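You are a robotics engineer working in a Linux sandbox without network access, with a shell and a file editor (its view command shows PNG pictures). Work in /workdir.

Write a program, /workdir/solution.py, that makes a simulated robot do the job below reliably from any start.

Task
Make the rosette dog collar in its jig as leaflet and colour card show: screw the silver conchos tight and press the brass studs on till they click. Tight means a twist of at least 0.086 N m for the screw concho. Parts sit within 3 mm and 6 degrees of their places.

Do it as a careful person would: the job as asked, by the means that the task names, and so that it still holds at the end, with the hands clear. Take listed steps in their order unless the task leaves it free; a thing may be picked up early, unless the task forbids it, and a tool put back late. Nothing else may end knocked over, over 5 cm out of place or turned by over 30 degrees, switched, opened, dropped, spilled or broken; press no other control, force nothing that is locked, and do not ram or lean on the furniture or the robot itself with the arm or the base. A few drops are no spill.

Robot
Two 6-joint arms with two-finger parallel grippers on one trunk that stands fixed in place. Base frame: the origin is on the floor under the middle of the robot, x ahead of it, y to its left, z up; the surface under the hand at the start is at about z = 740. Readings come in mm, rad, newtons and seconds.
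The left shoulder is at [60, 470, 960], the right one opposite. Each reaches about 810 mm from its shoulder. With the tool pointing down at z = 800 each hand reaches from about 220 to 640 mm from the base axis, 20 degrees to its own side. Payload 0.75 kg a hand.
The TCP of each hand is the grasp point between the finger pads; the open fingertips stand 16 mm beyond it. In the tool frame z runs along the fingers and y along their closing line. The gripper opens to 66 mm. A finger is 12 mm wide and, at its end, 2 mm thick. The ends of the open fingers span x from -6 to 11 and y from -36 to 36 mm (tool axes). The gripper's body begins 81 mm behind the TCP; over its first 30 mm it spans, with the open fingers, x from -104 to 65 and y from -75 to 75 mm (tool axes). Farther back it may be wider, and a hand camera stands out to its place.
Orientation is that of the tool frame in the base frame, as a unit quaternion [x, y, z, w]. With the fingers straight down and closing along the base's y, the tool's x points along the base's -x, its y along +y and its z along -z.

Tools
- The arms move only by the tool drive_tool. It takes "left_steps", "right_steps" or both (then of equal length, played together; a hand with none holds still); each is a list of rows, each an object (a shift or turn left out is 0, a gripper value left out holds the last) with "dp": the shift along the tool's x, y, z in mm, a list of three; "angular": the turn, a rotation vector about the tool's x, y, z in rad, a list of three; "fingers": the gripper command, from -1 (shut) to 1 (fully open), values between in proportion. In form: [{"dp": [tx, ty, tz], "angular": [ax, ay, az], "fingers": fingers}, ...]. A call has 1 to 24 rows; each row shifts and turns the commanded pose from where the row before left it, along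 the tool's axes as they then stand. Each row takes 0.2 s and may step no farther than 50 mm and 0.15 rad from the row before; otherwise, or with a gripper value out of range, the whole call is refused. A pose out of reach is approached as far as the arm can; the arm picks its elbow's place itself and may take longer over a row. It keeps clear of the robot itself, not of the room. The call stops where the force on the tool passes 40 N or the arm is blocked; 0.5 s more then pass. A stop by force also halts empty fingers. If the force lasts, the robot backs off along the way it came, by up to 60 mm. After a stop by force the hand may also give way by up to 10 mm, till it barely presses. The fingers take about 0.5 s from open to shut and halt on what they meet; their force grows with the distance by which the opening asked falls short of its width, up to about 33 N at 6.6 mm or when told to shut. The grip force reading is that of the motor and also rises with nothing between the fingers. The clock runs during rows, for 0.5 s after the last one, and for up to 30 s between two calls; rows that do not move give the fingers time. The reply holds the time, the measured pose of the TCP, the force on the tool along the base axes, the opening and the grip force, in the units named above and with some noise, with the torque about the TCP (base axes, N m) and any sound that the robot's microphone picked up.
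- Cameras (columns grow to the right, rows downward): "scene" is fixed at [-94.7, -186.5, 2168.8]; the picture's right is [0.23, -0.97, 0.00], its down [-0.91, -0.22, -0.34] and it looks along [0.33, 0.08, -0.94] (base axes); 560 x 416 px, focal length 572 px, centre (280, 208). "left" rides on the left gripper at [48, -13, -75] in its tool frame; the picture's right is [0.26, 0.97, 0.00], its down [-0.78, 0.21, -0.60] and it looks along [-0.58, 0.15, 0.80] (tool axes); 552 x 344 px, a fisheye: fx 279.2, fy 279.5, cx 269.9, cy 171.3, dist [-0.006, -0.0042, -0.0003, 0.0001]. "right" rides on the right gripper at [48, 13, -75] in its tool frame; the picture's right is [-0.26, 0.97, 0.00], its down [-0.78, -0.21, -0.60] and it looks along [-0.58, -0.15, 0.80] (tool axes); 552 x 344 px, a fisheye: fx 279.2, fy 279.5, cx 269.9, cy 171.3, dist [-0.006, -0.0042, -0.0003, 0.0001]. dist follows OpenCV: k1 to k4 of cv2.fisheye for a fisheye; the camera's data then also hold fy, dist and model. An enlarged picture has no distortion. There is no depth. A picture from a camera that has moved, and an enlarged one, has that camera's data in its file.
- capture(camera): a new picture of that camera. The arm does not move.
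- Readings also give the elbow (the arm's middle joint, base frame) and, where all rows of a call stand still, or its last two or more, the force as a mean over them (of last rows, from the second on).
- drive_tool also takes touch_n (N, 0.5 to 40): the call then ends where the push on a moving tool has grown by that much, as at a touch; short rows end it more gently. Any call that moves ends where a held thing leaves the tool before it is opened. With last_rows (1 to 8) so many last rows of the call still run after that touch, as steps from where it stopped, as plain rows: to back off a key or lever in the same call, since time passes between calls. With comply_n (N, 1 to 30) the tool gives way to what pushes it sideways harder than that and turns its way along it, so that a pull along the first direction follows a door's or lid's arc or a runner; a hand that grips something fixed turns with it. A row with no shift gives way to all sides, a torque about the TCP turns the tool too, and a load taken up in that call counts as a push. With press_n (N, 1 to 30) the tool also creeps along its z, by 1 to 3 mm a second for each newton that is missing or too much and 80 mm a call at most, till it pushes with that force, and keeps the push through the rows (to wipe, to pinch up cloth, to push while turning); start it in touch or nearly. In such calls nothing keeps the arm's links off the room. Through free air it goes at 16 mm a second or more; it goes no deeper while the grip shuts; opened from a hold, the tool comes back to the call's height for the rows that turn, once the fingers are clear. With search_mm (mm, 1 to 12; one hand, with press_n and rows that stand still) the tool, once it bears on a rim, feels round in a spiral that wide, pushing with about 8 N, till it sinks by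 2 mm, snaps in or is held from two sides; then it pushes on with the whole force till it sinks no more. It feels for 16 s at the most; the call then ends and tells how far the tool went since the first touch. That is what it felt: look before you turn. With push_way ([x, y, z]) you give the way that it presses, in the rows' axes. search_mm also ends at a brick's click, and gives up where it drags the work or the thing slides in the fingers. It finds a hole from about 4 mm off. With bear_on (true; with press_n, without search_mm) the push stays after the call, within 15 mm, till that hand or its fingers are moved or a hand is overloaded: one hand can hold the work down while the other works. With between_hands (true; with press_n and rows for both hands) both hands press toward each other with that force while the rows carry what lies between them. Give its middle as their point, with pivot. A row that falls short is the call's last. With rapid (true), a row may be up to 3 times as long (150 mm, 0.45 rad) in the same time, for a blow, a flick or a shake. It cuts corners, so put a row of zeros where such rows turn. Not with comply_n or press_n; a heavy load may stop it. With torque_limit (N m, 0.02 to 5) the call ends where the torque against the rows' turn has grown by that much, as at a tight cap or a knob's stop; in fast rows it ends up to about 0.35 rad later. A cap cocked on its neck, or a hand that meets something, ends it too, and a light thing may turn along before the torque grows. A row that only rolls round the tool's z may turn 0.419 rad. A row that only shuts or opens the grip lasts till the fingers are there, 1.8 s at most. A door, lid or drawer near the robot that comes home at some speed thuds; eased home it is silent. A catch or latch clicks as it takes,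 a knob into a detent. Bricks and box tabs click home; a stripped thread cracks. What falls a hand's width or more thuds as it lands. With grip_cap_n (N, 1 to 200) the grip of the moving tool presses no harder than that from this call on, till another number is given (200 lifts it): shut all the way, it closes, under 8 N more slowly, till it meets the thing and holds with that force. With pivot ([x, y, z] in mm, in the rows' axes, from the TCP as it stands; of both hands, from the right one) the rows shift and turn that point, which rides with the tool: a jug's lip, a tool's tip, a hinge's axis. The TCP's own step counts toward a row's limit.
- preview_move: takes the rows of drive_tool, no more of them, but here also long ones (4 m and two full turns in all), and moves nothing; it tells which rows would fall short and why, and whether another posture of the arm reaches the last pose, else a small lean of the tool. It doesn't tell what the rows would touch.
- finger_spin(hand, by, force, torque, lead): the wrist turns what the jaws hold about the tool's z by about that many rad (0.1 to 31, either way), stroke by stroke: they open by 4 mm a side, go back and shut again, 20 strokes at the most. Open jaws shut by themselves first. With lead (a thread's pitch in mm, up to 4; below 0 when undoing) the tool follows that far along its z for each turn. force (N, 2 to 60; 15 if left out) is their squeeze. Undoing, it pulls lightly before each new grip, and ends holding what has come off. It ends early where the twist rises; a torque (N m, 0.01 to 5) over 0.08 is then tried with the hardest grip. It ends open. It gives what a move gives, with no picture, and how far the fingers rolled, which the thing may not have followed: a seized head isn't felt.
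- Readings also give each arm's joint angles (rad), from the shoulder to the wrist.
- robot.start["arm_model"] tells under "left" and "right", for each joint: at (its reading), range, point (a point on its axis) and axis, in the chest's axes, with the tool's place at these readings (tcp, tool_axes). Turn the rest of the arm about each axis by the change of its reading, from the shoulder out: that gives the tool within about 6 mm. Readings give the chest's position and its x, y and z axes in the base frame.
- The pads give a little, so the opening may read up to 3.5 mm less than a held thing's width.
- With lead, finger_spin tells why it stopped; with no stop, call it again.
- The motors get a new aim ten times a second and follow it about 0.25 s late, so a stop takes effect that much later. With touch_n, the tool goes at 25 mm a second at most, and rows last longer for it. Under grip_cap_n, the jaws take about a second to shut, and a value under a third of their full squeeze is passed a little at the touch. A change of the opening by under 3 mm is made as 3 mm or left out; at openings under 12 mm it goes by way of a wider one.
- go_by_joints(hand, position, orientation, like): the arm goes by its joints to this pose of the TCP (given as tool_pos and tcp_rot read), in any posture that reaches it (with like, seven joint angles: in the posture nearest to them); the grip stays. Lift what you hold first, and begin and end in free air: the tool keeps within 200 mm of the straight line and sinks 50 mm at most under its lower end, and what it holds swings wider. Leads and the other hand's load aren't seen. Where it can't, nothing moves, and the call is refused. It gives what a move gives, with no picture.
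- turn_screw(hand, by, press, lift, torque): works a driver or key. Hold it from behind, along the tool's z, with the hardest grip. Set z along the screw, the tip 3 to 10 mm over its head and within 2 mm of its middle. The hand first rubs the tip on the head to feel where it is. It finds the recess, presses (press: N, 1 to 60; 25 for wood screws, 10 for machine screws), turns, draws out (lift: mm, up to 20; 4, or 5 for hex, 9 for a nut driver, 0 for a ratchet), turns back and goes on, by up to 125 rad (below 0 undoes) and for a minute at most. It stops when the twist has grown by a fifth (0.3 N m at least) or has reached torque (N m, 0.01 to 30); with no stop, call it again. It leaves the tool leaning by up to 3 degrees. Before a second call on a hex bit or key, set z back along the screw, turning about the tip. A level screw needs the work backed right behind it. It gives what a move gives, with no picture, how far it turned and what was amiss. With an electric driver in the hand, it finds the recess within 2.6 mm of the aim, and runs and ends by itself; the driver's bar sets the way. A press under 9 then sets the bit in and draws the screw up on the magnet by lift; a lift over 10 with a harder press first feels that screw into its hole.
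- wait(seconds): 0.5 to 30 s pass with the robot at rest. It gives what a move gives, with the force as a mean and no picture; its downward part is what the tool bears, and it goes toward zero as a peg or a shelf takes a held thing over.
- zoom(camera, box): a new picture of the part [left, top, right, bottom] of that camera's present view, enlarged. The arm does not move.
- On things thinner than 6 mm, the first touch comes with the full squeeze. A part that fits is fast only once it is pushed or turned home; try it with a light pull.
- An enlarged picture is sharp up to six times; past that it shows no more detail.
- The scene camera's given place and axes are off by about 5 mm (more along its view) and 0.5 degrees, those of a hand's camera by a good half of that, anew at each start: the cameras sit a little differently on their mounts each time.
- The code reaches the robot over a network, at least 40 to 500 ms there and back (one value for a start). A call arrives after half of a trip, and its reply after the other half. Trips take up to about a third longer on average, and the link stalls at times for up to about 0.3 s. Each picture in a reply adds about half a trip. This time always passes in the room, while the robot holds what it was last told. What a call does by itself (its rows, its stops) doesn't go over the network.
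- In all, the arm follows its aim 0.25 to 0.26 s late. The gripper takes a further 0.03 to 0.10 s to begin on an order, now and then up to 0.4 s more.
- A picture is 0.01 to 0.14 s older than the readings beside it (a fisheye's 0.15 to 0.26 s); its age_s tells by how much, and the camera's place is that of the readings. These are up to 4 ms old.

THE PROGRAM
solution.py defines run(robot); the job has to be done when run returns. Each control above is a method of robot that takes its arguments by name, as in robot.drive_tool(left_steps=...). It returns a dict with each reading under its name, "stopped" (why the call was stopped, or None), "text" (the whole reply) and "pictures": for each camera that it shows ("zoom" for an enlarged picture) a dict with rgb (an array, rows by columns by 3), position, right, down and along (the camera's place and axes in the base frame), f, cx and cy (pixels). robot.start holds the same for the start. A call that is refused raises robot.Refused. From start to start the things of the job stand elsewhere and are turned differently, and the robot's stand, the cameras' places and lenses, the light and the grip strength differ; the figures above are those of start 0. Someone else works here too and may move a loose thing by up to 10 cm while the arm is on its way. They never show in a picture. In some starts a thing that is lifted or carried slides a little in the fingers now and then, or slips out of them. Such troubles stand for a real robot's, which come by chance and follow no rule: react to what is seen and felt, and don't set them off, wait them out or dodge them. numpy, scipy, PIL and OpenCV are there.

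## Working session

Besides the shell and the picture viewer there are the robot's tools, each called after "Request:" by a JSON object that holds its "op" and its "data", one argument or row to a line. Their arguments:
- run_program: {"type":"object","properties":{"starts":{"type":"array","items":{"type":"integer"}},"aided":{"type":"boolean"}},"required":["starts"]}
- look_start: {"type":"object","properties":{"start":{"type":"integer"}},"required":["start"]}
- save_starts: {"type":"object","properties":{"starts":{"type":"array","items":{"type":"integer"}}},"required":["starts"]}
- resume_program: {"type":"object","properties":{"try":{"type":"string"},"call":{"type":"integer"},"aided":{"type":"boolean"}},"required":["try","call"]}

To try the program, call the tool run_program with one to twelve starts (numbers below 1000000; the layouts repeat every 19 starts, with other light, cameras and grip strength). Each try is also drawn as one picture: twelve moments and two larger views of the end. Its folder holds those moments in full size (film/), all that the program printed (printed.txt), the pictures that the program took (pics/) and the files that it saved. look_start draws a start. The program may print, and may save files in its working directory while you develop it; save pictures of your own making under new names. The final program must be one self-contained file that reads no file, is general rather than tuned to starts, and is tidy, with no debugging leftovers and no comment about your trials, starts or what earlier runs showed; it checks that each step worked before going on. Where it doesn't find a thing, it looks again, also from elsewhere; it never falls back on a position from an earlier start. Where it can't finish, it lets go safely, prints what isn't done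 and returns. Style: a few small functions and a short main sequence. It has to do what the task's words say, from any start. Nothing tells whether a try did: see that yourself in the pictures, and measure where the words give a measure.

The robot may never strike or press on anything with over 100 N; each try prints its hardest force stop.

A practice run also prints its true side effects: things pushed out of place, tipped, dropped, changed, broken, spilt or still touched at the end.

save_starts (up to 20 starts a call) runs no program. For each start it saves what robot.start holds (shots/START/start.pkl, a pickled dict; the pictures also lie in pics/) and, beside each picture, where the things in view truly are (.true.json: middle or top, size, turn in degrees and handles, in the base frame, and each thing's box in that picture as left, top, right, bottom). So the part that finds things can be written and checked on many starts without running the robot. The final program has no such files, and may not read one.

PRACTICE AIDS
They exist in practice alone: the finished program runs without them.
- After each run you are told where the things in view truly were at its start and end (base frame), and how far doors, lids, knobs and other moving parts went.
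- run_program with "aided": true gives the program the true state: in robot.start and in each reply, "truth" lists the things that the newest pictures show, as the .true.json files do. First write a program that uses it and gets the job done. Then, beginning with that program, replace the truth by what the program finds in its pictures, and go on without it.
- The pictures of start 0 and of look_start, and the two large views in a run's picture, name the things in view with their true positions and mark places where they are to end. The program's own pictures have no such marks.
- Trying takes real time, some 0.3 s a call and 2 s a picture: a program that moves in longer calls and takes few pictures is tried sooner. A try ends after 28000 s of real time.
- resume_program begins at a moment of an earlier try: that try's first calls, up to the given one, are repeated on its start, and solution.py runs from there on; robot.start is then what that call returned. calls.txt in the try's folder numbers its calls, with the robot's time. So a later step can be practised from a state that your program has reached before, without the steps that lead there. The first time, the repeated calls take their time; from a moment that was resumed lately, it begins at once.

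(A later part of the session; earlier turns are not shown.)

```bash
cd /workdir; cat src/e_survey.py src/g_strap.py src/d_plan.py
```

```text
# ---------------------------------------------------------------- finding things
# rim: height of the visible edge; tint: against the table
Kind = namedtuple('Kind', 'radius rim height outline tint')
LARGE, SMALL = (18.3, 3.6, 4, petals(19)), (13.0, 3.6, 4, petals(13.5))
KINDS = {'teal': Kind(*LARGE, (-1.18, -0.10)), 'yellow': Kind(*SMALL, (0.41, -1.28)),
         'red': Kind(*LARGE, (1.59, -0.20)), 'white': Kind(*SMALL, (0.25, -0.27)),
         'purple': Kind(*LARGE, (0.76, 0.53)), 'orange': Kind(*SMALL, (1.01, -0.74)),
         'concho': Kind(9.15, 7.0, 11, rings((9.15, 8)), (0.21, -0.18)),
         'stud': Kind(7.0, 8.0, 12, rings((6.96, 8)), (0.40, -0.94))}
TINTS = np.float32([[1, 0], [-1, -1], [0, 1]])      # log red and log blue against log green


def table_tint(views, jig):
    """The table's colour as one camera sees it."""
    points = grid((jig[0] - 120, 0), (85, 450), 5, TABLE)
    tints = np.vstack([(v.sample(v.logs(), points) @ TINTS)[v.sees(points)] for v in views])
    warmth = tints[:, 0] - tints[:, 1]
    return np.median(tints[warmth < np.percentile(warmth, 60)], 0)


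def likeness(tints, tint):
    """How well tints agree with a part's: its hue counts, less so its depth."""
    way, size = unit(np.array(tint)), norm(tint)
    depth, stray = tints @ way / size, tints @ (way[::-1] * [1, -1])
    return np.clip(np.minimum(4 * depth - 1.8, 6 - 3 * depth), 0, 1) * np.exp(-(stray / (0.1 + 0.15 * size)) ** 2)


def find_parts(views, name, floor, middle, half):
    """Round things of a part's size and colour in a rectangle, as (score, place of the foot), best first."""
    kind, step = KINDS[name], 1.25
    points = grid(middle, half, step, floor + kind.rim)
    span = step * np.arange(-17, 18)
    spokes = span + 1j * span[:, None]
    ring = np.exp(-((abs(spokes) - kind.radius) / 0.8) ** 2)
    ring = ring / ring.sum() * np.exp(2j * np.angle(spokes))
    face = np.float32(abs(abs(spokes) - 0.6 * kind.radius) < 0.25 * kind.radius)
    total, weights = 0, 0.1
    for view in views:
        logs = view.sample(view.logs(0.5), points)
        field = edge_field(logs, 0.8, 1, 0.04)
        roundness = cv2.filter2D(field[..., 0], -1, ring.real) + cv2.filter2D(field[..., 1], -1, ring.imag)
        colour = cv2.filter2D(likeness(logs @ TINTS - view.arm.table_tint, kind.tint), -1, face / face.sum())
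        seen = cv2.erode(np.uint8(view.sees(points)), np.ones((int(2 * kind.radius / step),) * 2))
        weight = seen * ((view.eye[2] - floor) / norm(points - view.eye)) ** 6
        total = total + weight * cv2.dilate(roundness.clip(0) ** 2 * colour, np.ones((5, 5)))
        weights = weights + weight
    score = cv2.GaussianBlur(total / weights, (0, 0), 1.5)
    rows, columns = np.nonzero((score > 0.05) & (score == cv2.dilate(score, np.ones((17, 17)))))
    return sorted(zip(score[rows, columns], points[rows, columns] - kind.rim * UP), key=lambda spot: -spot[0])


def find_post_top(view, shank):
    """How clearly the flat tip of a post shows, and its place: seen at a slant, it lies beyond the post's shank."""
    slant = (shank - view.eye) * [1, 1, 0] / (view.eye[2] - shank[2])
    points, along = rings((0.95, 0), (2.1, -1.5))
    clear = (points[:, 2] == 0) | (points @ slant > 0)
    middle, ways = shank + 7 * slant, np.array([7 * slant + 0.4 * unit(slant), 0.4 * np.cross(UP, unit(slant))])
    x, clarity = match(view, lambda x: middle + x @ ways + points[clear], along[clear], (0, 0), (1, 1), nodes=15)
    return clarity, middle + x @ ways


def find_post(view, guess, reach):
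    """How clearly a post shows from above, as a bright disc on a dark ground, and the place of its top."""
    points = grid(guess[:2], np.add(reach, 2.6), 0.1, guess[2] - 1.5)
    slopes = np.dstack(np.gradient(cv2.GaussianBlur(view.sample(view.logs(), points)[..., 0], (0, 0), 1.2)))
    slopes /= np.hypot(norm(slopes), 0.05)[..., None]
    span = 0.1 * np.arange(-26, 27)
    spokes = span[:, None] + 1j * span
    ring = np.exp(-((abs(spokes) - 2.1) / 0.15) ** 2)
    ring = -ring / ring.sum() * np.exp(1j * np.angle(spokes))
    score = (cv2.filter2D(slopes[..., 0], -1, ring.real) + cv2.filter2D(slopes[..., 1], -1, ring.imag))[26:-26, 26:-26]
    clarity, top = find_post_top(view, points[26:-26, 26:-26].reshape(-1, 3)[score.argmax()] + 1.5 * UP)
    return (score.max() + clarity) / 2, top


def find_band(view, guess):
    """How clearly the strap shows from above, as a stitched light band, and a place on its middle line."""
    light, seen = np.exp(view.logs()[..., 1]), 1 - view.hidden()
    band = np.interp(abs(np.linspace(-13.5, 13.5, 541)), [9.3, 9.6, 10, 10.3, 11.85, 12.15], [1, .3, .3, 1, 1, 0])
    fits = []
    for place in guess + np.outer(np.linspace(-7.5, 7.5, 51), unit(view.eye - guess)):
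        points = grid(place[:2], (25.5, 12), 0.05, place[2])[:, ::10]
        profile = np.average(view.sample(light, points), 1, view.sample(seen, points) + 1e-4)
        scores = cv2.matchTemplate(np.float32(profile), np.float32(band), cv2.TM_CCOEFF_NORMED)
        fits.append((scores.max(), place + [0.05 * scores.argmax() - 12, 0, 0]))
    return max(fits, key=lambda fit: fit[0])


def find_holes(view, z):
    """Places of the dark dots with a light, warm rim in a level plane."""
    points = grid(view.eye[:2], [1.2 * (view.eye[2] - z)] * 2, 1.0, z)
    logs = view.sample(view.logs(0.5), points)
    light = cv2.GaussianBlur(logs[..., 1], (0, 0), 1.0)
    spokes = [(int(round(6.5 * np.cos(a))), int(round(6.5 * np.sin(a)))) for a in np.arange(12) * np.pi / 6]
    depth = cv2.GaussianBlur(np.min([np.roll(light, s, (0, 1)) for s in spokes], 0) - light, (0, 0), 1.0)
    rim = cv2.blur(logs @ TINTS - np.float32(view.arm.table_tint), (13, 13))
    dots = (depth > 0.3) & (depth == cv2.dilate(depth, np.ones((9, 9)))) & view.sees(points)
    return points[dots & (rim[..., 1] < -0.3) & (rim[..., 0] < 0.75)]


def find_strap(views, z):
    """The strap by its row of holes, as (holes seen, middle, direction toward the buckle's side)."""
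    best = (0, None, None)
    for view in views:
        holes = find_holes(view, z)
        for a, b in itertools.permutations(holes, 2):
            if b[1] < a[1] or not 75 < norm(b - a) < 95:
                continue
            way = unit(b - a)
            for post in POSTS:
                misses = norm(a + np.outer(POSTS - post, way)[:, None] - holes).min(1)
                score = np.clip(1.5 - misses / 5, 0, 1).sum()
                if score > best[0]:
                    best = (score, a - post * way, way)
    return best


def bare_table(views, points):
    """Where the table's own colour shows."""
    votes = weights = 0
    for view in views:
        tints = view.sample(view.logs(), points) @ TINTS - view.arm.table_tint
        weight = view.sees(points, 1.5) * ((view.eye[2] - TABLE) / norm(points - view.eye)) ** 4
        votes = votes + weight * ((tints[..., 0] - tints[..., 1] < 0.17) & (norm(tints) < 0.35))
        weights = weights + weight
    return votes > 0.4 * weights + 0.02


def card_heights(bare, points, jig):
    """Heights of the leaflet and the colour card, which lean back from their feet."""
    x, y = np.moveaxis(points[..., :2] - jig, -1, 0)
    beyond = (x > JIG_HALF + 8) | ((x > -30) & ((y < JIG_ENDS[0] - 12) | (y > JIG_ENDS[1] + 120)))
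    covered = cv2.morphologyEx(np.uint8(beyond & ~bare), cv2.MORPH_OPEN, np.ones((17, 17)))
    covered = cv2.dilate(np.maximum.accumulate(covered, 0), np.ones((3, 3))) > 0
    foot = ndimage.minimum_filter1d(np.where(covered, x, 1e3).min(0), 41)
    return TABLE + covered * np.clip(10 + 1.7 * (x - foot), 0, 270)

# ---------------------------------------------------------------- the strap
def long_outline(edges, ends, rings):
    """Straight edges along y, each (x, z), and rings on the middle line, each (y, z, radius)."""
    ys = np.arange(*ends, 2.5)
    parts = [(np.c_[0 * ys + x, ys, 0 * ys + z], np.outer(ys * 0 + 1, [0, 1, 0])) for x, z in edges]
    parts += [(circle(r, 20)[0] + [0, y, z], circle(r, 20)[1]) for y, z, r in rings]
    return tuple(map(np.vstack, zip(*parts)))


STRAP = long_outline([(-12, 0), (12, 0)], (-166, 167), [(y, 0, 3.1) for y in POSTS])


def find_long(view, outline, middle, axes, reach):
    """Middle and axes of the strap or the jig, starting from a guess, and how clearly it shows."""
    points, along = middle + outline[0] @ axes.T, outline[1] @ axes.T
    shown = view.sees(points, 1.0)
    if shown.sum() < 30:
        return middle, axes, 0
    points, along = points[shown], along[shown]
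    pivot = middle + axes[:, 1] * ((points.mean(0) - middle) @ axes[:, 1])
    ways = np.array([axes[:, 0], axes[:, 1], unit(view.eye - pivot)])
    swing = 1 / (1.5 * norm(points.std(0)))

    def moved(x, points=points):
        x = np.pad(x, (0, 5 - len(x)))
        twist = turn(swing * (x[2] * UP + x[4] * axes[:, 0]))
        return pivot + x[[0, 1, 3]] @ ways + (points - pivot) @ twist.T

    x, _ = match(view, moved, along, (0, 0, 0), (reach, reach, min(reach, 3)), nodes=13)
    x, clarity = match(view, moved, along, np.r_[x, 0, 0], (0.5, 0.5, 0.5, 3, 3), nodes=7)
    return moved(x, middle), (moved(x, middle + axes.T) - moved(x, middle)).T, clarity


def sight_collar(bench, view):
    """Middle and axes of the collar's top as this view has them."""
    edges = [(s * JIG_HALF, TABLE if s * (view.eye[0] - bench.jig[0]) > JIG_HALF else RAIL) for s in (-1, 1)]
    edges = np.array(edges + [(-16.5, RAIL), (16.5, RAIL)]) - [0, COLLAR]
    outline = long_outline(edges, (-220, 180), [(y, z - COLLAR - 1.5, 2.1) for y, z in zip(POSTS, POST_TOPS)] * 2)
    middle, axes, _ = find_long(view, outline, np.r_[bench.jig, COLLAR], np.eye(3), 8)
    middle, axes, clarity = find_long(view, outline, middle, rz(rotvec(axes)[2]), 3)
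    require(clarity > 0.5, 'the collar does not show in the jig')
    return middle, axes


def locate_strap(bench):
    """Middle and axes of the strap's top, on its rest or on the table; it is looked for unless just seen."""
    views, bench.views = bench.views, []
    more = bench.roam()
    while True:
        holes, middle, way = max((find_strap(views, z) for z in (PINS, TABLE + 4)), key=lambda found: found[0])
        if holes >= 5:
            bench.recent = middle
            return middle, rz(np.arctan2(-way[0], way[1]))
        views = [next(more, None)]
        require(views[0], 'the strap is not to be seen')


def strap_grip(bench, middle, axes):
    """The best way to take the strap that also serves over the jig: arm, place along it, tool axes in its frame."""
    heights, grips = bench.heights(), []
    for arm, out in zip(bench.arms, (1, -1)):
        heading = np.arctan2(*(-out * axes[1::-1, 1]))
        for along, lean in itertools.product(out * np.array([-42.5, -21, 0, 21, 42.5, 64, 85, 125]), LEANS):
            there = postures(arm, middle + along * axes[:, 1] - 6 * UP, heights, 38, [lean], [heading])
            here = postures(arm, np.r_[bench.jig + [0, along], COLLAR + 1], heights, 32, [lean], [-out * np.pi / 2])
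            if there and here:
                grips.append((there[0].cost + here[0].cost + (along / 90) ** 2, arm, along, here[0].axes))
    require(grips, 'no hand can bring the strap to the jig')
    return min(grips, key=lambda grip: grip[0])[1:]


def take_strap(bench, arm, middle, axes, along, tool):
    """Come down on the strap, looking on the way, and grip it by its edges; gives its pose in the tool's frame."""
    def pose(gap):
        tip = middle + along * axes[:, 1] - 6.5 * UP
        return np.r_[tip[:2], max(tip[2], bench.floor(tip) + 0.5) + gap], rz(rotvec(axes)[2]) @ tool

    approach(arm, *pose(45), bench.heights(), 38)
    for reach, gap in ((11, 14), (3, 3)):
        middle, axes, clarity = find_long(arm.look(), STRAP, middle, axes, reach)
        require(clarity > 0.6, 'the strap is not where it was')
        arm.glide(*pose(gap))
    arm.settle(*pose(3), 1.0)
    arm.lower(*pose(0))
    require(20 < arm.grip(0) < 26, 'the strap is not in the fingers')
    tip, tool = arm.true_pose()
    return tool.T @ (middle - tip), tool.T @ axes


def strap_in_hand(arm, offset, skew):
    """The strap's middle and axes in the tool's frame, measured anew."""
    view = arm.look()
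    middle, axes, clarity = find_long(view, STRAP, view.tip + view.tool @ offset, view.tool @ skew, 4)
    require(clarity > 0.55 and arm.width > 20, 'the strap has slipped')
    return view.tool.T @ (middle - view.tip), view.tool.T @ axes


def thread_strap(arm, offset, skew, seat, lie):
    """Carry the held strap over the collar and lower it onto the posts."""
    pose = lambda gap: (seat + (4 + gap) * lie[:, 2] - lie @ skew.T @ offset, lie @ skew.T)
    arm.glide(np.r_[arm.true_pose()[0][:2], COLLAR + 28])
    for gap in (28, 23):
        offset, skew = strap_in_hand(arm, offset, skew)
        arm.glide(*pose(gap))
    offset, skew = strap_in_hand(arm, offset, skew)
    arm.settle(*pose(POST_TOPS.max() - COLLAR + 2.5))
    for top in (POST_TOPS.max(), POST_TOPS.min()):
        thread(arm, *pose(top - COLLAR), 5.6, 2.7, 2.2)


def lay_strap(bench):
    """Measure the posts with the empty hand, then fetch the strap and lay it on them."""
    middle, axes = locate_strap(bench)
    arm, along, tool = strap_grip(bench, middle, axes)
    bench.use(arm)
    approach(arm, np.r_[bench.jig + [0, along], COLLAR + 24], tool, bench.heights(), 38)
    seat, lie = sight_collar(bench, arm.look())
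    offset, skew = take_strap(bench, arm, middle, axes, along, tool)
    tip, tool = arm.true_pose()
    try:
        thread_strap(arm, offset, skew, seat, lie)
    except Trouble:
        if arm.grip(0) > 15:
            arm.glide(np.r_[arm.true_pose()[0][:2], COLLAR + 32])
            arm.glide(np.r_[tip[:2], COLLAR + 32], tool)
            arm.glide(tip + 2 * UP, tool)
        raise
    finally:
        arm.grip(32)
    arm.glide(arm.true_pose()[0] + 24 * UP)
    middle, axes, clarity = find_long(arm.look(), STRAP, seat + 4 * UP, lie, 3)
    ends = middle - seat - 4 * UP + np.outer([-150, 150], axes[:, 1] - lie[:, 1])
    require(clarity > 0.5 and norm(ends * [1, 1, 0.45]).max() < 3, 'the strap does not lie flat on its posts')

# ---------------------------------------------------------------- postures and paths
def box_points(xs, ys, zs, step=14):
    spans = [np.linspace(a, b, int((b - a) / step) + 2) for a, b in (xs, ys, zs)]
    return np.stack(np.meshgrid(*spans), -1).reshape(-1, 3)


HAND_BODY = np.vstack([box_points((-22, 22), (-76, 76), (-102, -74)),       # finger rail
                       box_points((36, 66), (-26, 26), (-95, -64)),         # camera
                       box_points((-112, 66), (-24, 24), (-150, -106)),     # brackets
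                       box_points((-36, 36), (-36, 36), (-240, -150), 36)])     # wrist
LEANS = np.radians([35, 42])     # leaning, the hands reach farther and their cameras look straight down
HOVER = TABLE + 47      # a part this high is well over the posts
CLEAR = TABLE + 57      # fingertips this high pass over everything but the cards
HEADINGS = np.radians(np.arange(-180, 180, 3))
CELLS = grid((470, 0), (430, 760), 2.0, TABLE)
Way = namedtuple('Way', 'cost heading lean axes q')


def cell_values(chart, points):
    """What a chart of the table holds at some points."""
    index = np.rint((points[..., :2] - CELLS[0, 0, :2]) / 2).astype(int)
    return chart[tuple(np.moveaxis(np.clip(index, 0, np.array(chart.shape) - 1), -1, 0))]


def headroom(heights, points):
    """How far the lowest of some points is above what stands under it."""
    return (points[..., 2] - cell_values(heights, points)).min()


def joint_room(q):
    """How far a posture is from the joints' ends, the stretched elbow and the straight wrist."""
    return min(2 * (1.185 - q[1]), q[2] - 0.62, 2.8 - q[2], 2.97 - abs(q[3]), q[4] - 0.2, 2.07 - q[4], 3.0 - abs(q[5]))


def postures(arm, tip, heights, opening, leans=LEANS, headings=HEADINGS):
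    """The ways to have the fingertips at a place, best first; those near a posture that was barred come late."""
    fingers = np.vstack([finger_points(opening, side, 3) for side in (-1, 1)]) - TIP
    ways = []
    for lean, heading in itertools.product(leans, headings):
        axes = leaning(heading, lean)
        q = arm.solve(tip, axes)
        room = joint_room(q)
        if room < 0 or joint_room(arm.solve(np.r_[tip[:2], max(tip[2], CLEAR)], axes)) < -0.03:
            continue
        near = headroom(heights, tip + fingers @ axes.T + [0, 0, 2])
        body = headroom(heights, tip + (HAND_BODY - TIP) @ axes.T) - 6
        if body > 0:
            strain = 0.05 / (room + 0.05) + 0.6 * max(0, 1.25 - q[2]) + 0.3 * max(0, 0.6 - q[4])
            strain += sum(max(0, 3 - 6 * np.abs(q - barred).max()) for barred in arm.barred)
            ways.append(Way(strain + 2 / (body + 2) + 0.2 * max(0, -near) + 0.3 * lean, heading, lean, axes, q))
    return sorted(ways, key=lambda way: way.cost)


def rise(arm):
    """Lift the hand straight up, clear of everything low."""
    tip = arm.true_pose()[0]
    if tip[2] < CLEAR - 4:
        arm.glide(np.r_[tip[:2], CLEAR])


def travel(arm, q, heights, opening=None):
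    """Go to a high posture by the joints, arching over whatever is in the hand's way."""
    rise(arm)
    heights = np.maximum(heights, CLEAR - 18)
    hand = np.vstack([HAND_BODY] + [finger_points(opening or arm.width, side) for side in (-1, 1)]) - TIP
    count = int(np.abs((q - arm.q) * [3, 3, 2, 1, 1, 1]).max() / 0.09) + 3
    shares = np.linspace(0, 1, count + 1)[1:, None]
    line = arm.q + (1 - np.cos(np.pi * shares)) / 2 * (q - arm.q)
    best = (-np.inf, line)
    for arch in np.arange(0, 0.8, 0.02):
        path = line + arch * np.sin(np.pi * shares).clip(0) ** 0.7 * [0, -1, 0.5, 0, 0, 0]
        path[:, 2] = np.minimum(path[:, 2], np.maximum(line[:, 2], 2.6))
        rooms = np.array([headroom(heights, p + hand @ r.T) for p, r in map(arm.true_pose, path)])
        best = max(best, (rooms.min(), path), key=lambda way: way[0])
        if rooms.min() > min(14, rooms[0] - 2, rooms[-1] - 2):
            break
    arm.follow(list(best[1]), opening)


def approach(arm, tip, axes, heights, opening=None):
    """Travel to above a pose and come straight down to it."""
    travel(arm, arm.solve(np.r_[tip[:2], max(tip[2], CLEAR)], axes), heights, opening)
    if tip[2] < CLEAR:
        arm.glide(tip, axes)


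def thread(arm, tip, axes, depth, sure, least):
    """Lower a held thing over a post, whose top it meets at this pose; unless it surely sinks, rub round."""
    for radius in (0, 1.2, 2.2):
        if radius:
            arm.rub(tip, radius, 3)
        sunk = depth - arm.lower(tip - depth * UP, axes)
        if sunk > sure:
            return
    require(sunk > least, 'the part does not find its post')
```

```bash
cd /workdir; cat dev/t77.py; python3 dev/t77.py 062_start132,440,478 | cut -c1-150
```

```text
import pickle,numpy as np,sys
np.set_printoptions(linewidth=200,suppress=True,precision=1)
for spec in sys.argv[1:]:
  run,a,b=spec.split(','); print(run)
  for l in pickle.load(open(f'runs/{run}/log.pkl','rb')):
    if l[0]=='play' and int(a)<=l[2]['call']<=int(b): d=l[2]; print(d['call'],l[1][0],d['tip'],np.array(d['force']),d['width'],d['squeeze'],'q %.2f %.2f'%(d['q'][2],d['q'][4]))
062_start132
440 l [482.5 104.6 777.8] [ 7.  -9.9 -4.6] 17.9 26.3 q 1.56 0.58
441 l [481.7 103.2 776.2] [-9.2 14.1  3.8] 29.9 0.2 q 1.16 1.08
443 l [482.4 104.2 776.4] [ 6.  -9.9 -5.5] 17.9 26.0 q 1.56 0.58
444 l [480.6 103.5 777.1] [-9.4 13.3  1.1] 29.9 0.0 q 1.17 1.07
446 l [481.1 104.8 778.1] [  6.2 -11.4  -6.6] 17.7 25.4 q 1.56 0.59
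447 l [481.6 103.6 776.7] [-9.3 12.3  2.1] 29.7 0.1 q 1.17 1.08
449 l [484.1 104.3 777.1] [ 6.8 -9.1 -5.8] 17.9 25.8 q 1.55 0.59
450 l [481.6 103.6 776.1] [-8.6 12.6  4.1] 29.9 0.0 q 1.16 1.08
452 l [482.4 104.6 776.6] [  8.2 -10.8  -5.8] 17.9 25.2 q 1.55 0.59
453 l [481.4 104.3 775.6] [-8.4 12.8  2.4] 29.9 0.0 q 1.17 1.08
455 l [483.3 104.2 776.1] [  7.1 -10.2  -6.3] 17.9 26.5 q 1.55 0.59
456 l [481.9 103.8 775.7] [-7.5 11.2  2.6] 29.9 0.1 q 1.16 1.08
458 l [482.2 104.9 776. ] [  7.9 -12.   -7.3] 17.9 26.3 q 1.56 0.58
459 l [482.  103.5 776.1] [-9.  13.2  3.5] 29.9 0.0 q 1.16 1.08
461 l [482.6 104.9 777.2] [  7.8 -11.7  -6.3] 17.7 25.8 q 1.56 0.58
462 l [481.9 102.8 776.3] [-8.6 12.5  1.9] 29.7 0.1 q 1.16 1.08
464 l [482.4 104.7 776.1] [  8.  -11.4  -7.2] 17.9 26.4 q 1.56 0.58
465 l [481.8 103.7 776.2] [-9.3 12.6  3.6] 29.9 0.2 q 1.17 1.08
467 l [481.5 105.  777.1] [  7.7 -10.9  -6.5] 17.8 26.4 q 1.56 0.59
468 l [482.2 103.2 776.7] [-9.8 13.7  2.6] 29.8 0.1 q 1.16 1.08
470 l [483.4 104.2 776.9] [  6.2 -10.3  -5.5] 17.8 25.8 q 1.55 0.59
471 l [481.7 103.  777.3] [-8.1 12.1  2.3] 29.8 0.0 q 1.16 1.08
473 l [482.7 103.9 778.1] [ 7.  -8.9 -4.7] 0.0 20.7 q 1.55 0.59
474 l [482.  104.2 776.8] [-8.4 13.2  3.2] 30.0 0.1 q 1.17 1.08
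476 l [481.8 103.5 776.7] [-5.7  9.3  3.3] 36.0 0.1 q 1.16 1.08
477 l [482.8 104.  799.2] [-0.4  1.  -6.3] 36.0 0.0 q 1.15 1.12
478 l [489.5  93.9 797.1] [  9.2 -12.9  -5.4] 52.0 0.0 q 1.48 0.65
```

```bash
cd /workdir; python3 dev/t77.py 062_start136,1030,1060 | cut -c1-150; cat dev/hook.py
```

```text
062_start136
1031 r [535.9 -31.7 769.2] [-13.4  -9.2   3.3] 33.9 0.1 q 0.98 0.80
1032 r [535.8 -28.9 769.3] [-12.5  -8.4   3.1] 33.9 0.1 q 0.96 0.80
1033 r [535.2 -30.4 769.6] [-14.1  -9.8   2.7] 33.9 0.0 q 0.98 0.80
1034 r [534.2 -30.5 766.4] [-2.3 -2.4  4.2] 34.1 0.0 q 0.98 0.80
1035 r [535.3 -30.6 766.4] [10.2  6.8 -5. ] 25.4 25.1 q 1.04 0.72
1036 r [534.1 -32.  777.9] [-14.   -8.4   3.8] 33.4 0.0 q 0.99 0.80
1038 r [534.2 -32.  778. ] [-13.8  -8.1   2.6] 33.4 0.0 q 0.99 0.80
1039 r [536.  -30.7 770.8] [-15.   -9.9   2.8] 33.4 0.0 q 0.97 0.80
1040 r [534.9 -30.8 767.1] [ 1.3 -0.1  3.7] 33.4 0.1 q 0.98 0.79
1041 r [535.5 -30.5 769.9] [14.3  8.5 -0.4] 17.9 25.0 q 1.05 0.71
1042 r [535.8 -33.4 778. ] [-14.1  -8.1   3. ] 33.9 0.0 q 0.99 0.80
1044 r [536.2 -33.5 778.2] [-10.1  -6.2   3.3] 33.9 0.0 q 0.99 0.81
1045 r [535.8 -30.4 770.6] [-15.5 -10.2   4.2] 33.9 0.1 q 0.97 0.80
1046 r [535.  -30.  770.5] [-14.9  -9.8   2.5] 33.9 0.1 q 0.98 0.79
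1047 r [535.7 -29.  768.1] [-9.5 -7.3  3.8] 33.9 0.1 q 0.98 0.79
1048 r [535.3 -29.6 767.6] [ 2.3  2.1 -1.1] 33.9 0.0 q 0.98 0.79
1049 r [537.4 -28.5 770.2] [16.5  9.1 -4.4] 17.9 24.4 q 1.03 0.72
1050 r [536.6 -29.2 778.7] [-15.3  -8.7   2.3] 33.9 0.0 q 0.97 0.81
1052 r [536.6 -29.3 778.7] [-13.9  -8.4   4.1] 33.9 0.0 q 0.96 0.82
1053 r [535.9 -26.2 772. ] [-14.9 -10.3   3.1] 33.9 0.0 q 0.95 0.81
1054 r [536.9 -27.4 771.1] [-12.1  -8.7   3.8] 33.9 0.0 q 0.96 0.80
1055 r [536.1 -28.3 767.4] [1.7 1.5 3.6] 33.9 0.1 q 0.96 0.80
1056 r [536.6 -29.4 765.7] [-10.6  -6.8   0.5] 0.0 19.8 q 1.01 0.74
1057 r [536.7 -28.3 766.5] [5.9 4.2 0.5] 24.0 0.1 q 1.01 0.74
1058 r [538.9 -27.5 802.8] [ 8.1  6.2 -6.6] 24.0 0.0 q 1.01 0.78
1059 r [531.5 -15.  799.5] [14.4 11.1 -4.5] 52.0 0.0 q 1.19 0.46
1060 r [531.4 -12.4 794.7] [-9.8 -9.4  3.6] 52.0 0.0 q 1.19 0.45

import pickle, time, builtins
np.set_printoptions(linewidth=200,suppress=True,precision=2)
LOG=[]; TAG=['']; TRUTH=[None]; CALLS=[0]; QUIET=[0]; NOW=[0]; _T=open('trace.txt','w')
def tr(*a): builtins.print(f'#{CALLS[0]}',*a,file=_T,flush=True)
def print(*a): tr('***',*a); builtins.print(f'#{CALLS[0]}',*a)
_View=View.__init__
def _init(s,picture,arm):
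    _View(s,picture,arm); pic=dict(picture); pic['rgb']=cv2.imencode('.jpg',picture['rgb'],[cv2.IMWRITE_JPEG_QUALITY,95,cv2.IMWRITE_JPEG_SAMPLING_FACTOR,cv2.IMWRITE_JPEG_SAMPLING_FACTOR_444])[1]
    LOG.append(('pic',arm.side,dict(picture=pic,q=s.q,width=s.width,errors=arm.errors.copy(),shift=arm.camera_shift.copy(),tint=arm.table_tint,tag=TAG[0],truth=TRUTH[0],call=CALLS[0])))
View.__init__=_init
_play=Arm.play
def _pl(s,aims,*a,**k):
    try: _play(s,aims,*a,**k)
    finally: LOG.append(('play',s.side,dict(aim=s.aim.copy(),q=s.q.copy(),tip=s.true_pose()[0],force=s.reply[s.side+'_force'],torque=s.reply[s.side+'_wrist_torque'],call=CALLS[0],tag=TAG[0],width=s.width,squeeze=s.squeeze,errors=s.errors,bias=s.drift.copy())))
Arm.play=_pl
_fp=find_post
def find_post(view,guess,reach):
    r=_fp(view,guess,reach); tr('post',r[1],'d',r[1]-guess,'c %.2f'%r[0]); LOG.append(('round',CALLS[0],guess,rings((0.95,0),(2.1,-1.5)),0,r)); return r
_sight=Part.sight
def _si(s,view,*a):
    g=s.place; c=_sight(s,view,*a)
    tr('sight',s.name,'fish' if view.fisheye else 'zoom',s.place,'d',s.place-g,'yaw %.1f c %.2f'%(np.degrees(s.yaw),c)); LOG.append(('round',CALLS[0],g,flutes() if s.name=='concho' and not view.fisheye else s.kind.outline,s.yaw,(c,s.place))); return c
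Part.sight=_si
def _long(f):
    def g(view,o,m,ax,*a,**k):
        r=f(view,o,m,ax,*a,**k); tr('long','strap' if o is STRAP else 'jig',r[0],'d',r[0]-m,np.degrees(rotvec(r[1]@ax.T)),'c %.2f'%r[2]); return r
    return g
find_long=_long(find_long)
_settle=Arm.settle
def _se(s,place,axes,*a,**k):
    c=CALLS[0]
    try: _settle(s,place,axes,*a,**k)
    finally: p,R=s.true_pose(); tr('settle',s.side,CALLS[0]-c,'calls',p-place,'%.1f deg q2 %.2f'%(np.degrees(norm(rotvec(R@axes.T))),s.q[2]))
Arm.settle=_se
_lower=Arm.lower
def _de(s,place,axes):
    p0=s.true_pose()[0]; c=CALLS[0]; r=_lower(s,place,axes); tr('lower by %.1f in %d'%(p0[2]-place[2],CALLS[0]-c),s.true_pose()[0]-place); return r
Arm.lower=_de
_rub=Arm.rub
def _ru(s,m,r,f): _rub(s,m,r,f); tr('RUB',r,s.true_pose()[0]-m)
Arm.rub=_ru
_thread=thread
def thread(arm,tip,*a):
    try: _thread(arm,tip,*a)
    finally: tr('thread end',arm.true_pose()[0]-tip)
_vp=view_post
def view_post(b,arm,i,way):
    v,t=_vp(b,arm,i,way); tr('level',i,arm.side,'h %.0f l %.0f'%(np.degrees(way.heading),np.degrees(way.lean)),t-b.post(i)); return v,t
_cc=check_collar
def check_collar(a,c,h,w,p): tr('COLLAR off by',c.place-h,p); _cc(a,c,h,w,p)
_hc=has_caught
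def has_caught(h,r): c=_hc(h,r); tr('caught',c); return c
_fpe=find_petals
def find_petals(v,o,g):
    r=_fpe(v,o,g); tr('petals',len(o[0]),r[1]-g,'yaw %.1f c %.2f'%(np.degrees(r[2]),r[0])); return r
_st=straighten
def straighten(a,r,*k): tr('STRAIGHTEN',r.name,'%.1f'%np.degrees(r.yaw)); _st(a,r,*k)
_bear=Arm.bear
def _be(s,f):
    _bear(s,f)
    if f: tr('bear',f,s.true_pose()[0],s.reply[s.side+'_force'])
Arm.bear=_be
_ld=Hold.lay_down
def _l(s,spot,way): tr('LAY DOWN',s.part.name,spot); _ld(s,spot,way)
Hold.lay_down=_l
class Spy:
    def __init__(s,r): s.r=r; s.start=r.start; s.Refused=r.Refused; TRUTH[0]=r.start.get('truth')
    def __getattr__(s,n):
        def f(**k):
            r=getattr(s.r,n)(**k); CALLS[0]+=1; NOW[0]=r.get('t',NOW[0])
            if r.get('truth'): TRUTH[0]=r['truth']
            if n not in('capture','zoom'):
                ex=[l[:200] for l in r['text'].split('\n') if not l.startswith(('t:','left','right','chest','stop','head'))or 'reach' in l or 'short' in l]
                if r['stopped'] or ex: tr('!!',(r['stopped'] or '')[:150],ex)
            return r
        return f
def save(): pickle.dump(LOG,open('log.pkl','wb'))
def truth(name,near=None):
    T=[t for t in TRUTH[0] or [] if name in t['name']]
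    if near is None: return T
    t=min(T,key=lambda t:norm(np.array(t['centre'][:2])-near[:2])); return t['centre'],t['yaw'],t['tilt']
def checkpoint(B,name=None):
    pk=lambda p:(p.name,p.place,p.score,p.yaw)
    st=dict(calls=CALLS[0],name=name,bench={k:v for k,v in vars(B).items() if k not in('arms','parts','mounted','views','refused','marks')},marks={k:(B.arms.index(a),tuple(w),t) for k,(a,w,t) in B.marks.items()},parts=[pk(p) for p in B.parts],mounted={k:pk(p) for k,p in B.mounted.items()},
            arms=[{k:v for k,v in vars(a).items() if k not in('robot','chain','lens')}|dict(chain_=vars(a.chain),lens_={k:v for k,v in vars(a.lens).items() if k!='arm'}) for a in B.arms])
    import gzip; pickle.dump(st,gzip.open(f'state{CALLS[0]}.pkl','wb',1))
def restore(robot,path):
    import gzip; st=pickle.load(gzip.open(path,'rb')); CALLS[0]=st['calls']; B=Bench.__new__(Bench); B.homes={}; B.duds=[]; vars(B).update(st['bench']); B.arms=[]; B.views=[]; B.refused=robot.Refused
    def mk(d): p=Part(*d[:3]); p.yaw=d[3]; return p
    B.parts=[mk(d) for d in st['parts']]; B.mounted={k:mk(d) for k,d in st['mounted'].items()}
    for d in st['arms']:
        a=Arm.__new__(Arm); a.chain=Chain.__new__(Chain); vars(a.chain).update(d.pop('chain_')); a.lens=View.__new__(View); vars(a.lens).update(d.pop('lens_')); a.lens.arm=a; a.barred=[]; a.load=0; vars(a).update(d); B.dice=np.random.default_rng(1); a.robot=robot; B.arms.append(a)
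    B.marks={k:(B.arms[a],Way(*w),t) for k,(a,w,t) in st.get('marks',{}).items()}
    return B,st['name']
_attempt=attempt
def attempt(bench,title,*a):
    TAG[0]=title; tr('=====',title,'t %.0f cpu %.0f'%(NOW[0],time.process_time())); checkpoint(bench,title)
    try: return _attempt(bench,title,*a)
    finally: save()
def resume(robot,path,only=None):
    B,name=restore(robot,path); left=STEPS[[s[0] for s in STEPS].index(name):][:only]
    while left and attempt(B,*left[0]): left.pop(0)
    B.park_all()
_run=run
def run(robot):
    robot=Spy(robot)
    try: globals().get('main',_run)(robot)
    finally: save(); print('t %.0f cpu %.0f'%(NOW[0],time.process_time()))
```

```bash
cd /workdir; cat src/a_geom.py | sed -n 1,160p
```

```text
"""Make the rosette dog collar: face strap, large and small rosettes, conchos, studs."""
import contextlib
import itertools
from collections import namedtuple

import cv2
import numpy as np
from scipy import ndimage
from scipy.spatial.transform import Rotation

# ---------------------------------------------------------------- the kit (mm)
TABLE = 740.0
RAIL, COLLAR, PINS = TABLE + 14.5, TABLE + 16.0, TABLE + 18.0       # PINS: where the board holds its rosettes
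JIG_HALF, JIG_ENDS = 29.8, (-265.0, 244.2)
POSTS = np.array([152, 125, 85, 42.5, 0, -42.5, -85, -125, -152])    # from the buckle on
LONG = (2, 4, 6)
LARGE_COLOURS, SMALL_COLOURS = ('teal', 'red', 'purple'), ('yellow', 'white', 'orange')     # as on the colour card
LAYERS = COLLAR + np.array([4, 8.8])       # where large and small rosettes lie
POST_TOPS = COLLAR + np.array([17.4 if i in LONG else 8.4 for i in range(9)])
PETAL, FLUTE = np.pi / 6, np.pi / 8
TIGHT = 0.086       # N m
SLIP_LEVER = 0.0045     # N m of twist that the pads pass to a concho before they slip, for each newton of squeeze
UP = np.array([0.0, 0.0, 1.0])
TIP = np.array([-2.2, 0, 15.8])     # the lower corner of the fingertips, in tool axes


class Trouble(Exception):
    """A step that did not work."""


def require(condition, complaint):
    if not condition:
        raise Trouble(complaint)


# ---------------------------------------------------------------- geometry
def rz(a):
    c, s = np.cos(a), np.sin(a)
    return np.array([[c, -s, 0], [s, c, 0], [0, 0, 1.0]])


def ry(a):
    c, s = np.cos(a), np.sin(a)
    return np.array([[c, 0, s], [0, 1.0, 0], [-s, 0, c]])


def turn(vector):
    return Rotation.from_rotvec(vector).as_matrix()


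def rotvec(matrix):
    return Rotation.from_matrix(matrix).as_rotvec()


def norm(v):
    return np.linalg.norm(v, axis=-1)


def unit(v):
    return v / norm(v)[..., None]


def wrapped(angle, period=2 * np.pi):
    return (angle + period / 2) % period - period / 2


def pose_variance(shift, twist):
    return np.diag(np.repeat([shift, twist], 3) ** 2.0)


def eased(count):
    """Shares of a move that starts and ends gently."""
    return (1 - np.cos(np.linspace(0, np.pi, count + 1)[1:])) / 2


def leaning(heading, lean):
    """Tool axes with the fingers leaning toward a heading and the camera above them."""
    return rz(heading + np.pi) @ ry(np.pi + lean)


def heading_of(axes):
    return np.arctan2(axes[0, 1], -axes[1, 1])


def robust_fit(residuals, x, steps, prior, scale, rounds=5):
    """Gauss-Newton with Cauchy weights; prior is (mean, spread) of x."""
    x = np.array(x, float)
    mean, spread = prior
    for _ in range(rounds):
        r = residuals(x)
        slope = np.array([(residuals(x + d) - r) / d.sum() for d in np.diag(steps)]).T
        weighted = slope.T / (scale ** 2 + r ** 2)
        x -= np.linalg.solve(weighted @ slope + np.diag(1.0 / np.square(spread)),
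                             weighted @ r + (x - mean) / np.square(spread))
    return x


def finger_points(width, side, step=9):
    """Points on the outline of one finger, in tool axes."""
    z = np.r_[np.arange(16, -22, -step), -22, -38, -52, -64, -75]
    edges = np.c_[np.interp(-z, [-16, 38, 52, 75], [-2.2, -20, -28, -21]),
                  np.interp(-z, [-16, 38, 52, 75], [6.5, 22, 30, 21])]
    faces = np.c_[np.interp(-z, [0, 55], [0, 4]), np.interp(-z, [-16, 9, 39, 52], [2, 13, 24, 28])]
    return np.array([[x, side * (width / 2 + y), k] for k, xs, ys in zip(z, edges, faces)
                     for x in (*xs, xs.mean()) for y in ys])


class Chain:
    """Kinematics of one arm, with all joints counted the way of the right arm."""

    def __init__(self, start, side):
        model = start['arm_model'][side]
        points = np.array(model['point'])
        way = np.sign(model['axis'][0][2])
        self.signs = np.array([way, 1, 1, way, 1, way])
        at = np.delete(model['at'], 2) * self.signs
        self.shoulder = points[1] + start['chest position']
        self.upper = (rz(at[0]) @ ry(at[1])).T @ (points[3] - points[1]) * [1, 0, 1]
        self.fore, self.tool = norm(points[5] - points[3]), norm(model['tcp'] - points[5])

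    def frames(self, q):
        """Place and axes of the tool, and a point and direction for each joint."""
        base = rz(q[0])
        fore = base @ ry(q[1] + q[2])
        rolled = fore @ rz(q[3])
        axes = rolled @ ry(q[4]) @ rz(q[5])
        elbow = self.shoulder + base @ ry(q[1]) @ self.upper
        wrist = elbow + fore[:, 2] * self.fore
        points = np.array([self.shoulder, self.shoulder, elbow, wrist, wrist, wrist])
        ways = np.array([UP, base[:, 1], base[:, 1], fore[:, 2], rolled[:, 1], axes[:, 2]])
        return wrist + axes[:, 2] * self.tool, axes, points, ways

    def forward(self, q):
        return self.frames(q)[:2]

    def jacobian(self, q, point=(0, 0, 0)):
        place, axes, points, ways = self.frames(q)
        return np.vstack([np.cross(ways, place + axes @ point - points).T, ways.T])

    def loads(self, q):
        """The arm's own weight on each joint, as a lever in metres."""
        place, _, points, ways = self.frames(q)
        links = np.array([points[2] - points[1], points[3] - points[2], place - points[3]])
        shares = np.array([[0, 0, 0], [1, .62, .25], [0, .62, .25], [0, 0, .25], [0, 0, .25], [0, 0, 0]])
        return (np.cross(shares @ links, -UP) * ways).sum(1) / 1000

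    def inverse(self, place, axes):
        wrist = place - axes[:, 2] * self.tool - self.shoulder
        upper, skew = norm(self.upper), np.arctan2(self.upper[0], self.upper[2])
        cosine = (wrist @ wrist - upper ** 2 - self.fore ** 2) / (2 * upper * self.fore)
        bend = np.arccos(np.clip(cosine, -1, 1))
        base = np.arctan2(wrist[1], wrist[0])
        lift = (np.arctan2(np.hypot(*wrist[:2]), wrist[2]) - skew
                - np.arctan2(self.fore * np.sin(bend), upper + self.fore * np.cos(bend)))
        rest = (rz(base) @ ry(lift + bend + skew)).T @ axes
        return np.array([base, lift, bend + skew, np.arctan2(rest[1, 2], rest[0, 2]),
                         np.arccos(np.clip(rest[2, 2], -1, 1)), np.arctan2(rest[2, 1], -rest[2, 0])])


ERROR_SPREAD = np.r_[[0.03] * 3, [0.05] * 3, [0.005] * 3, [0.02] * 4]    # joints, camera, sag
```

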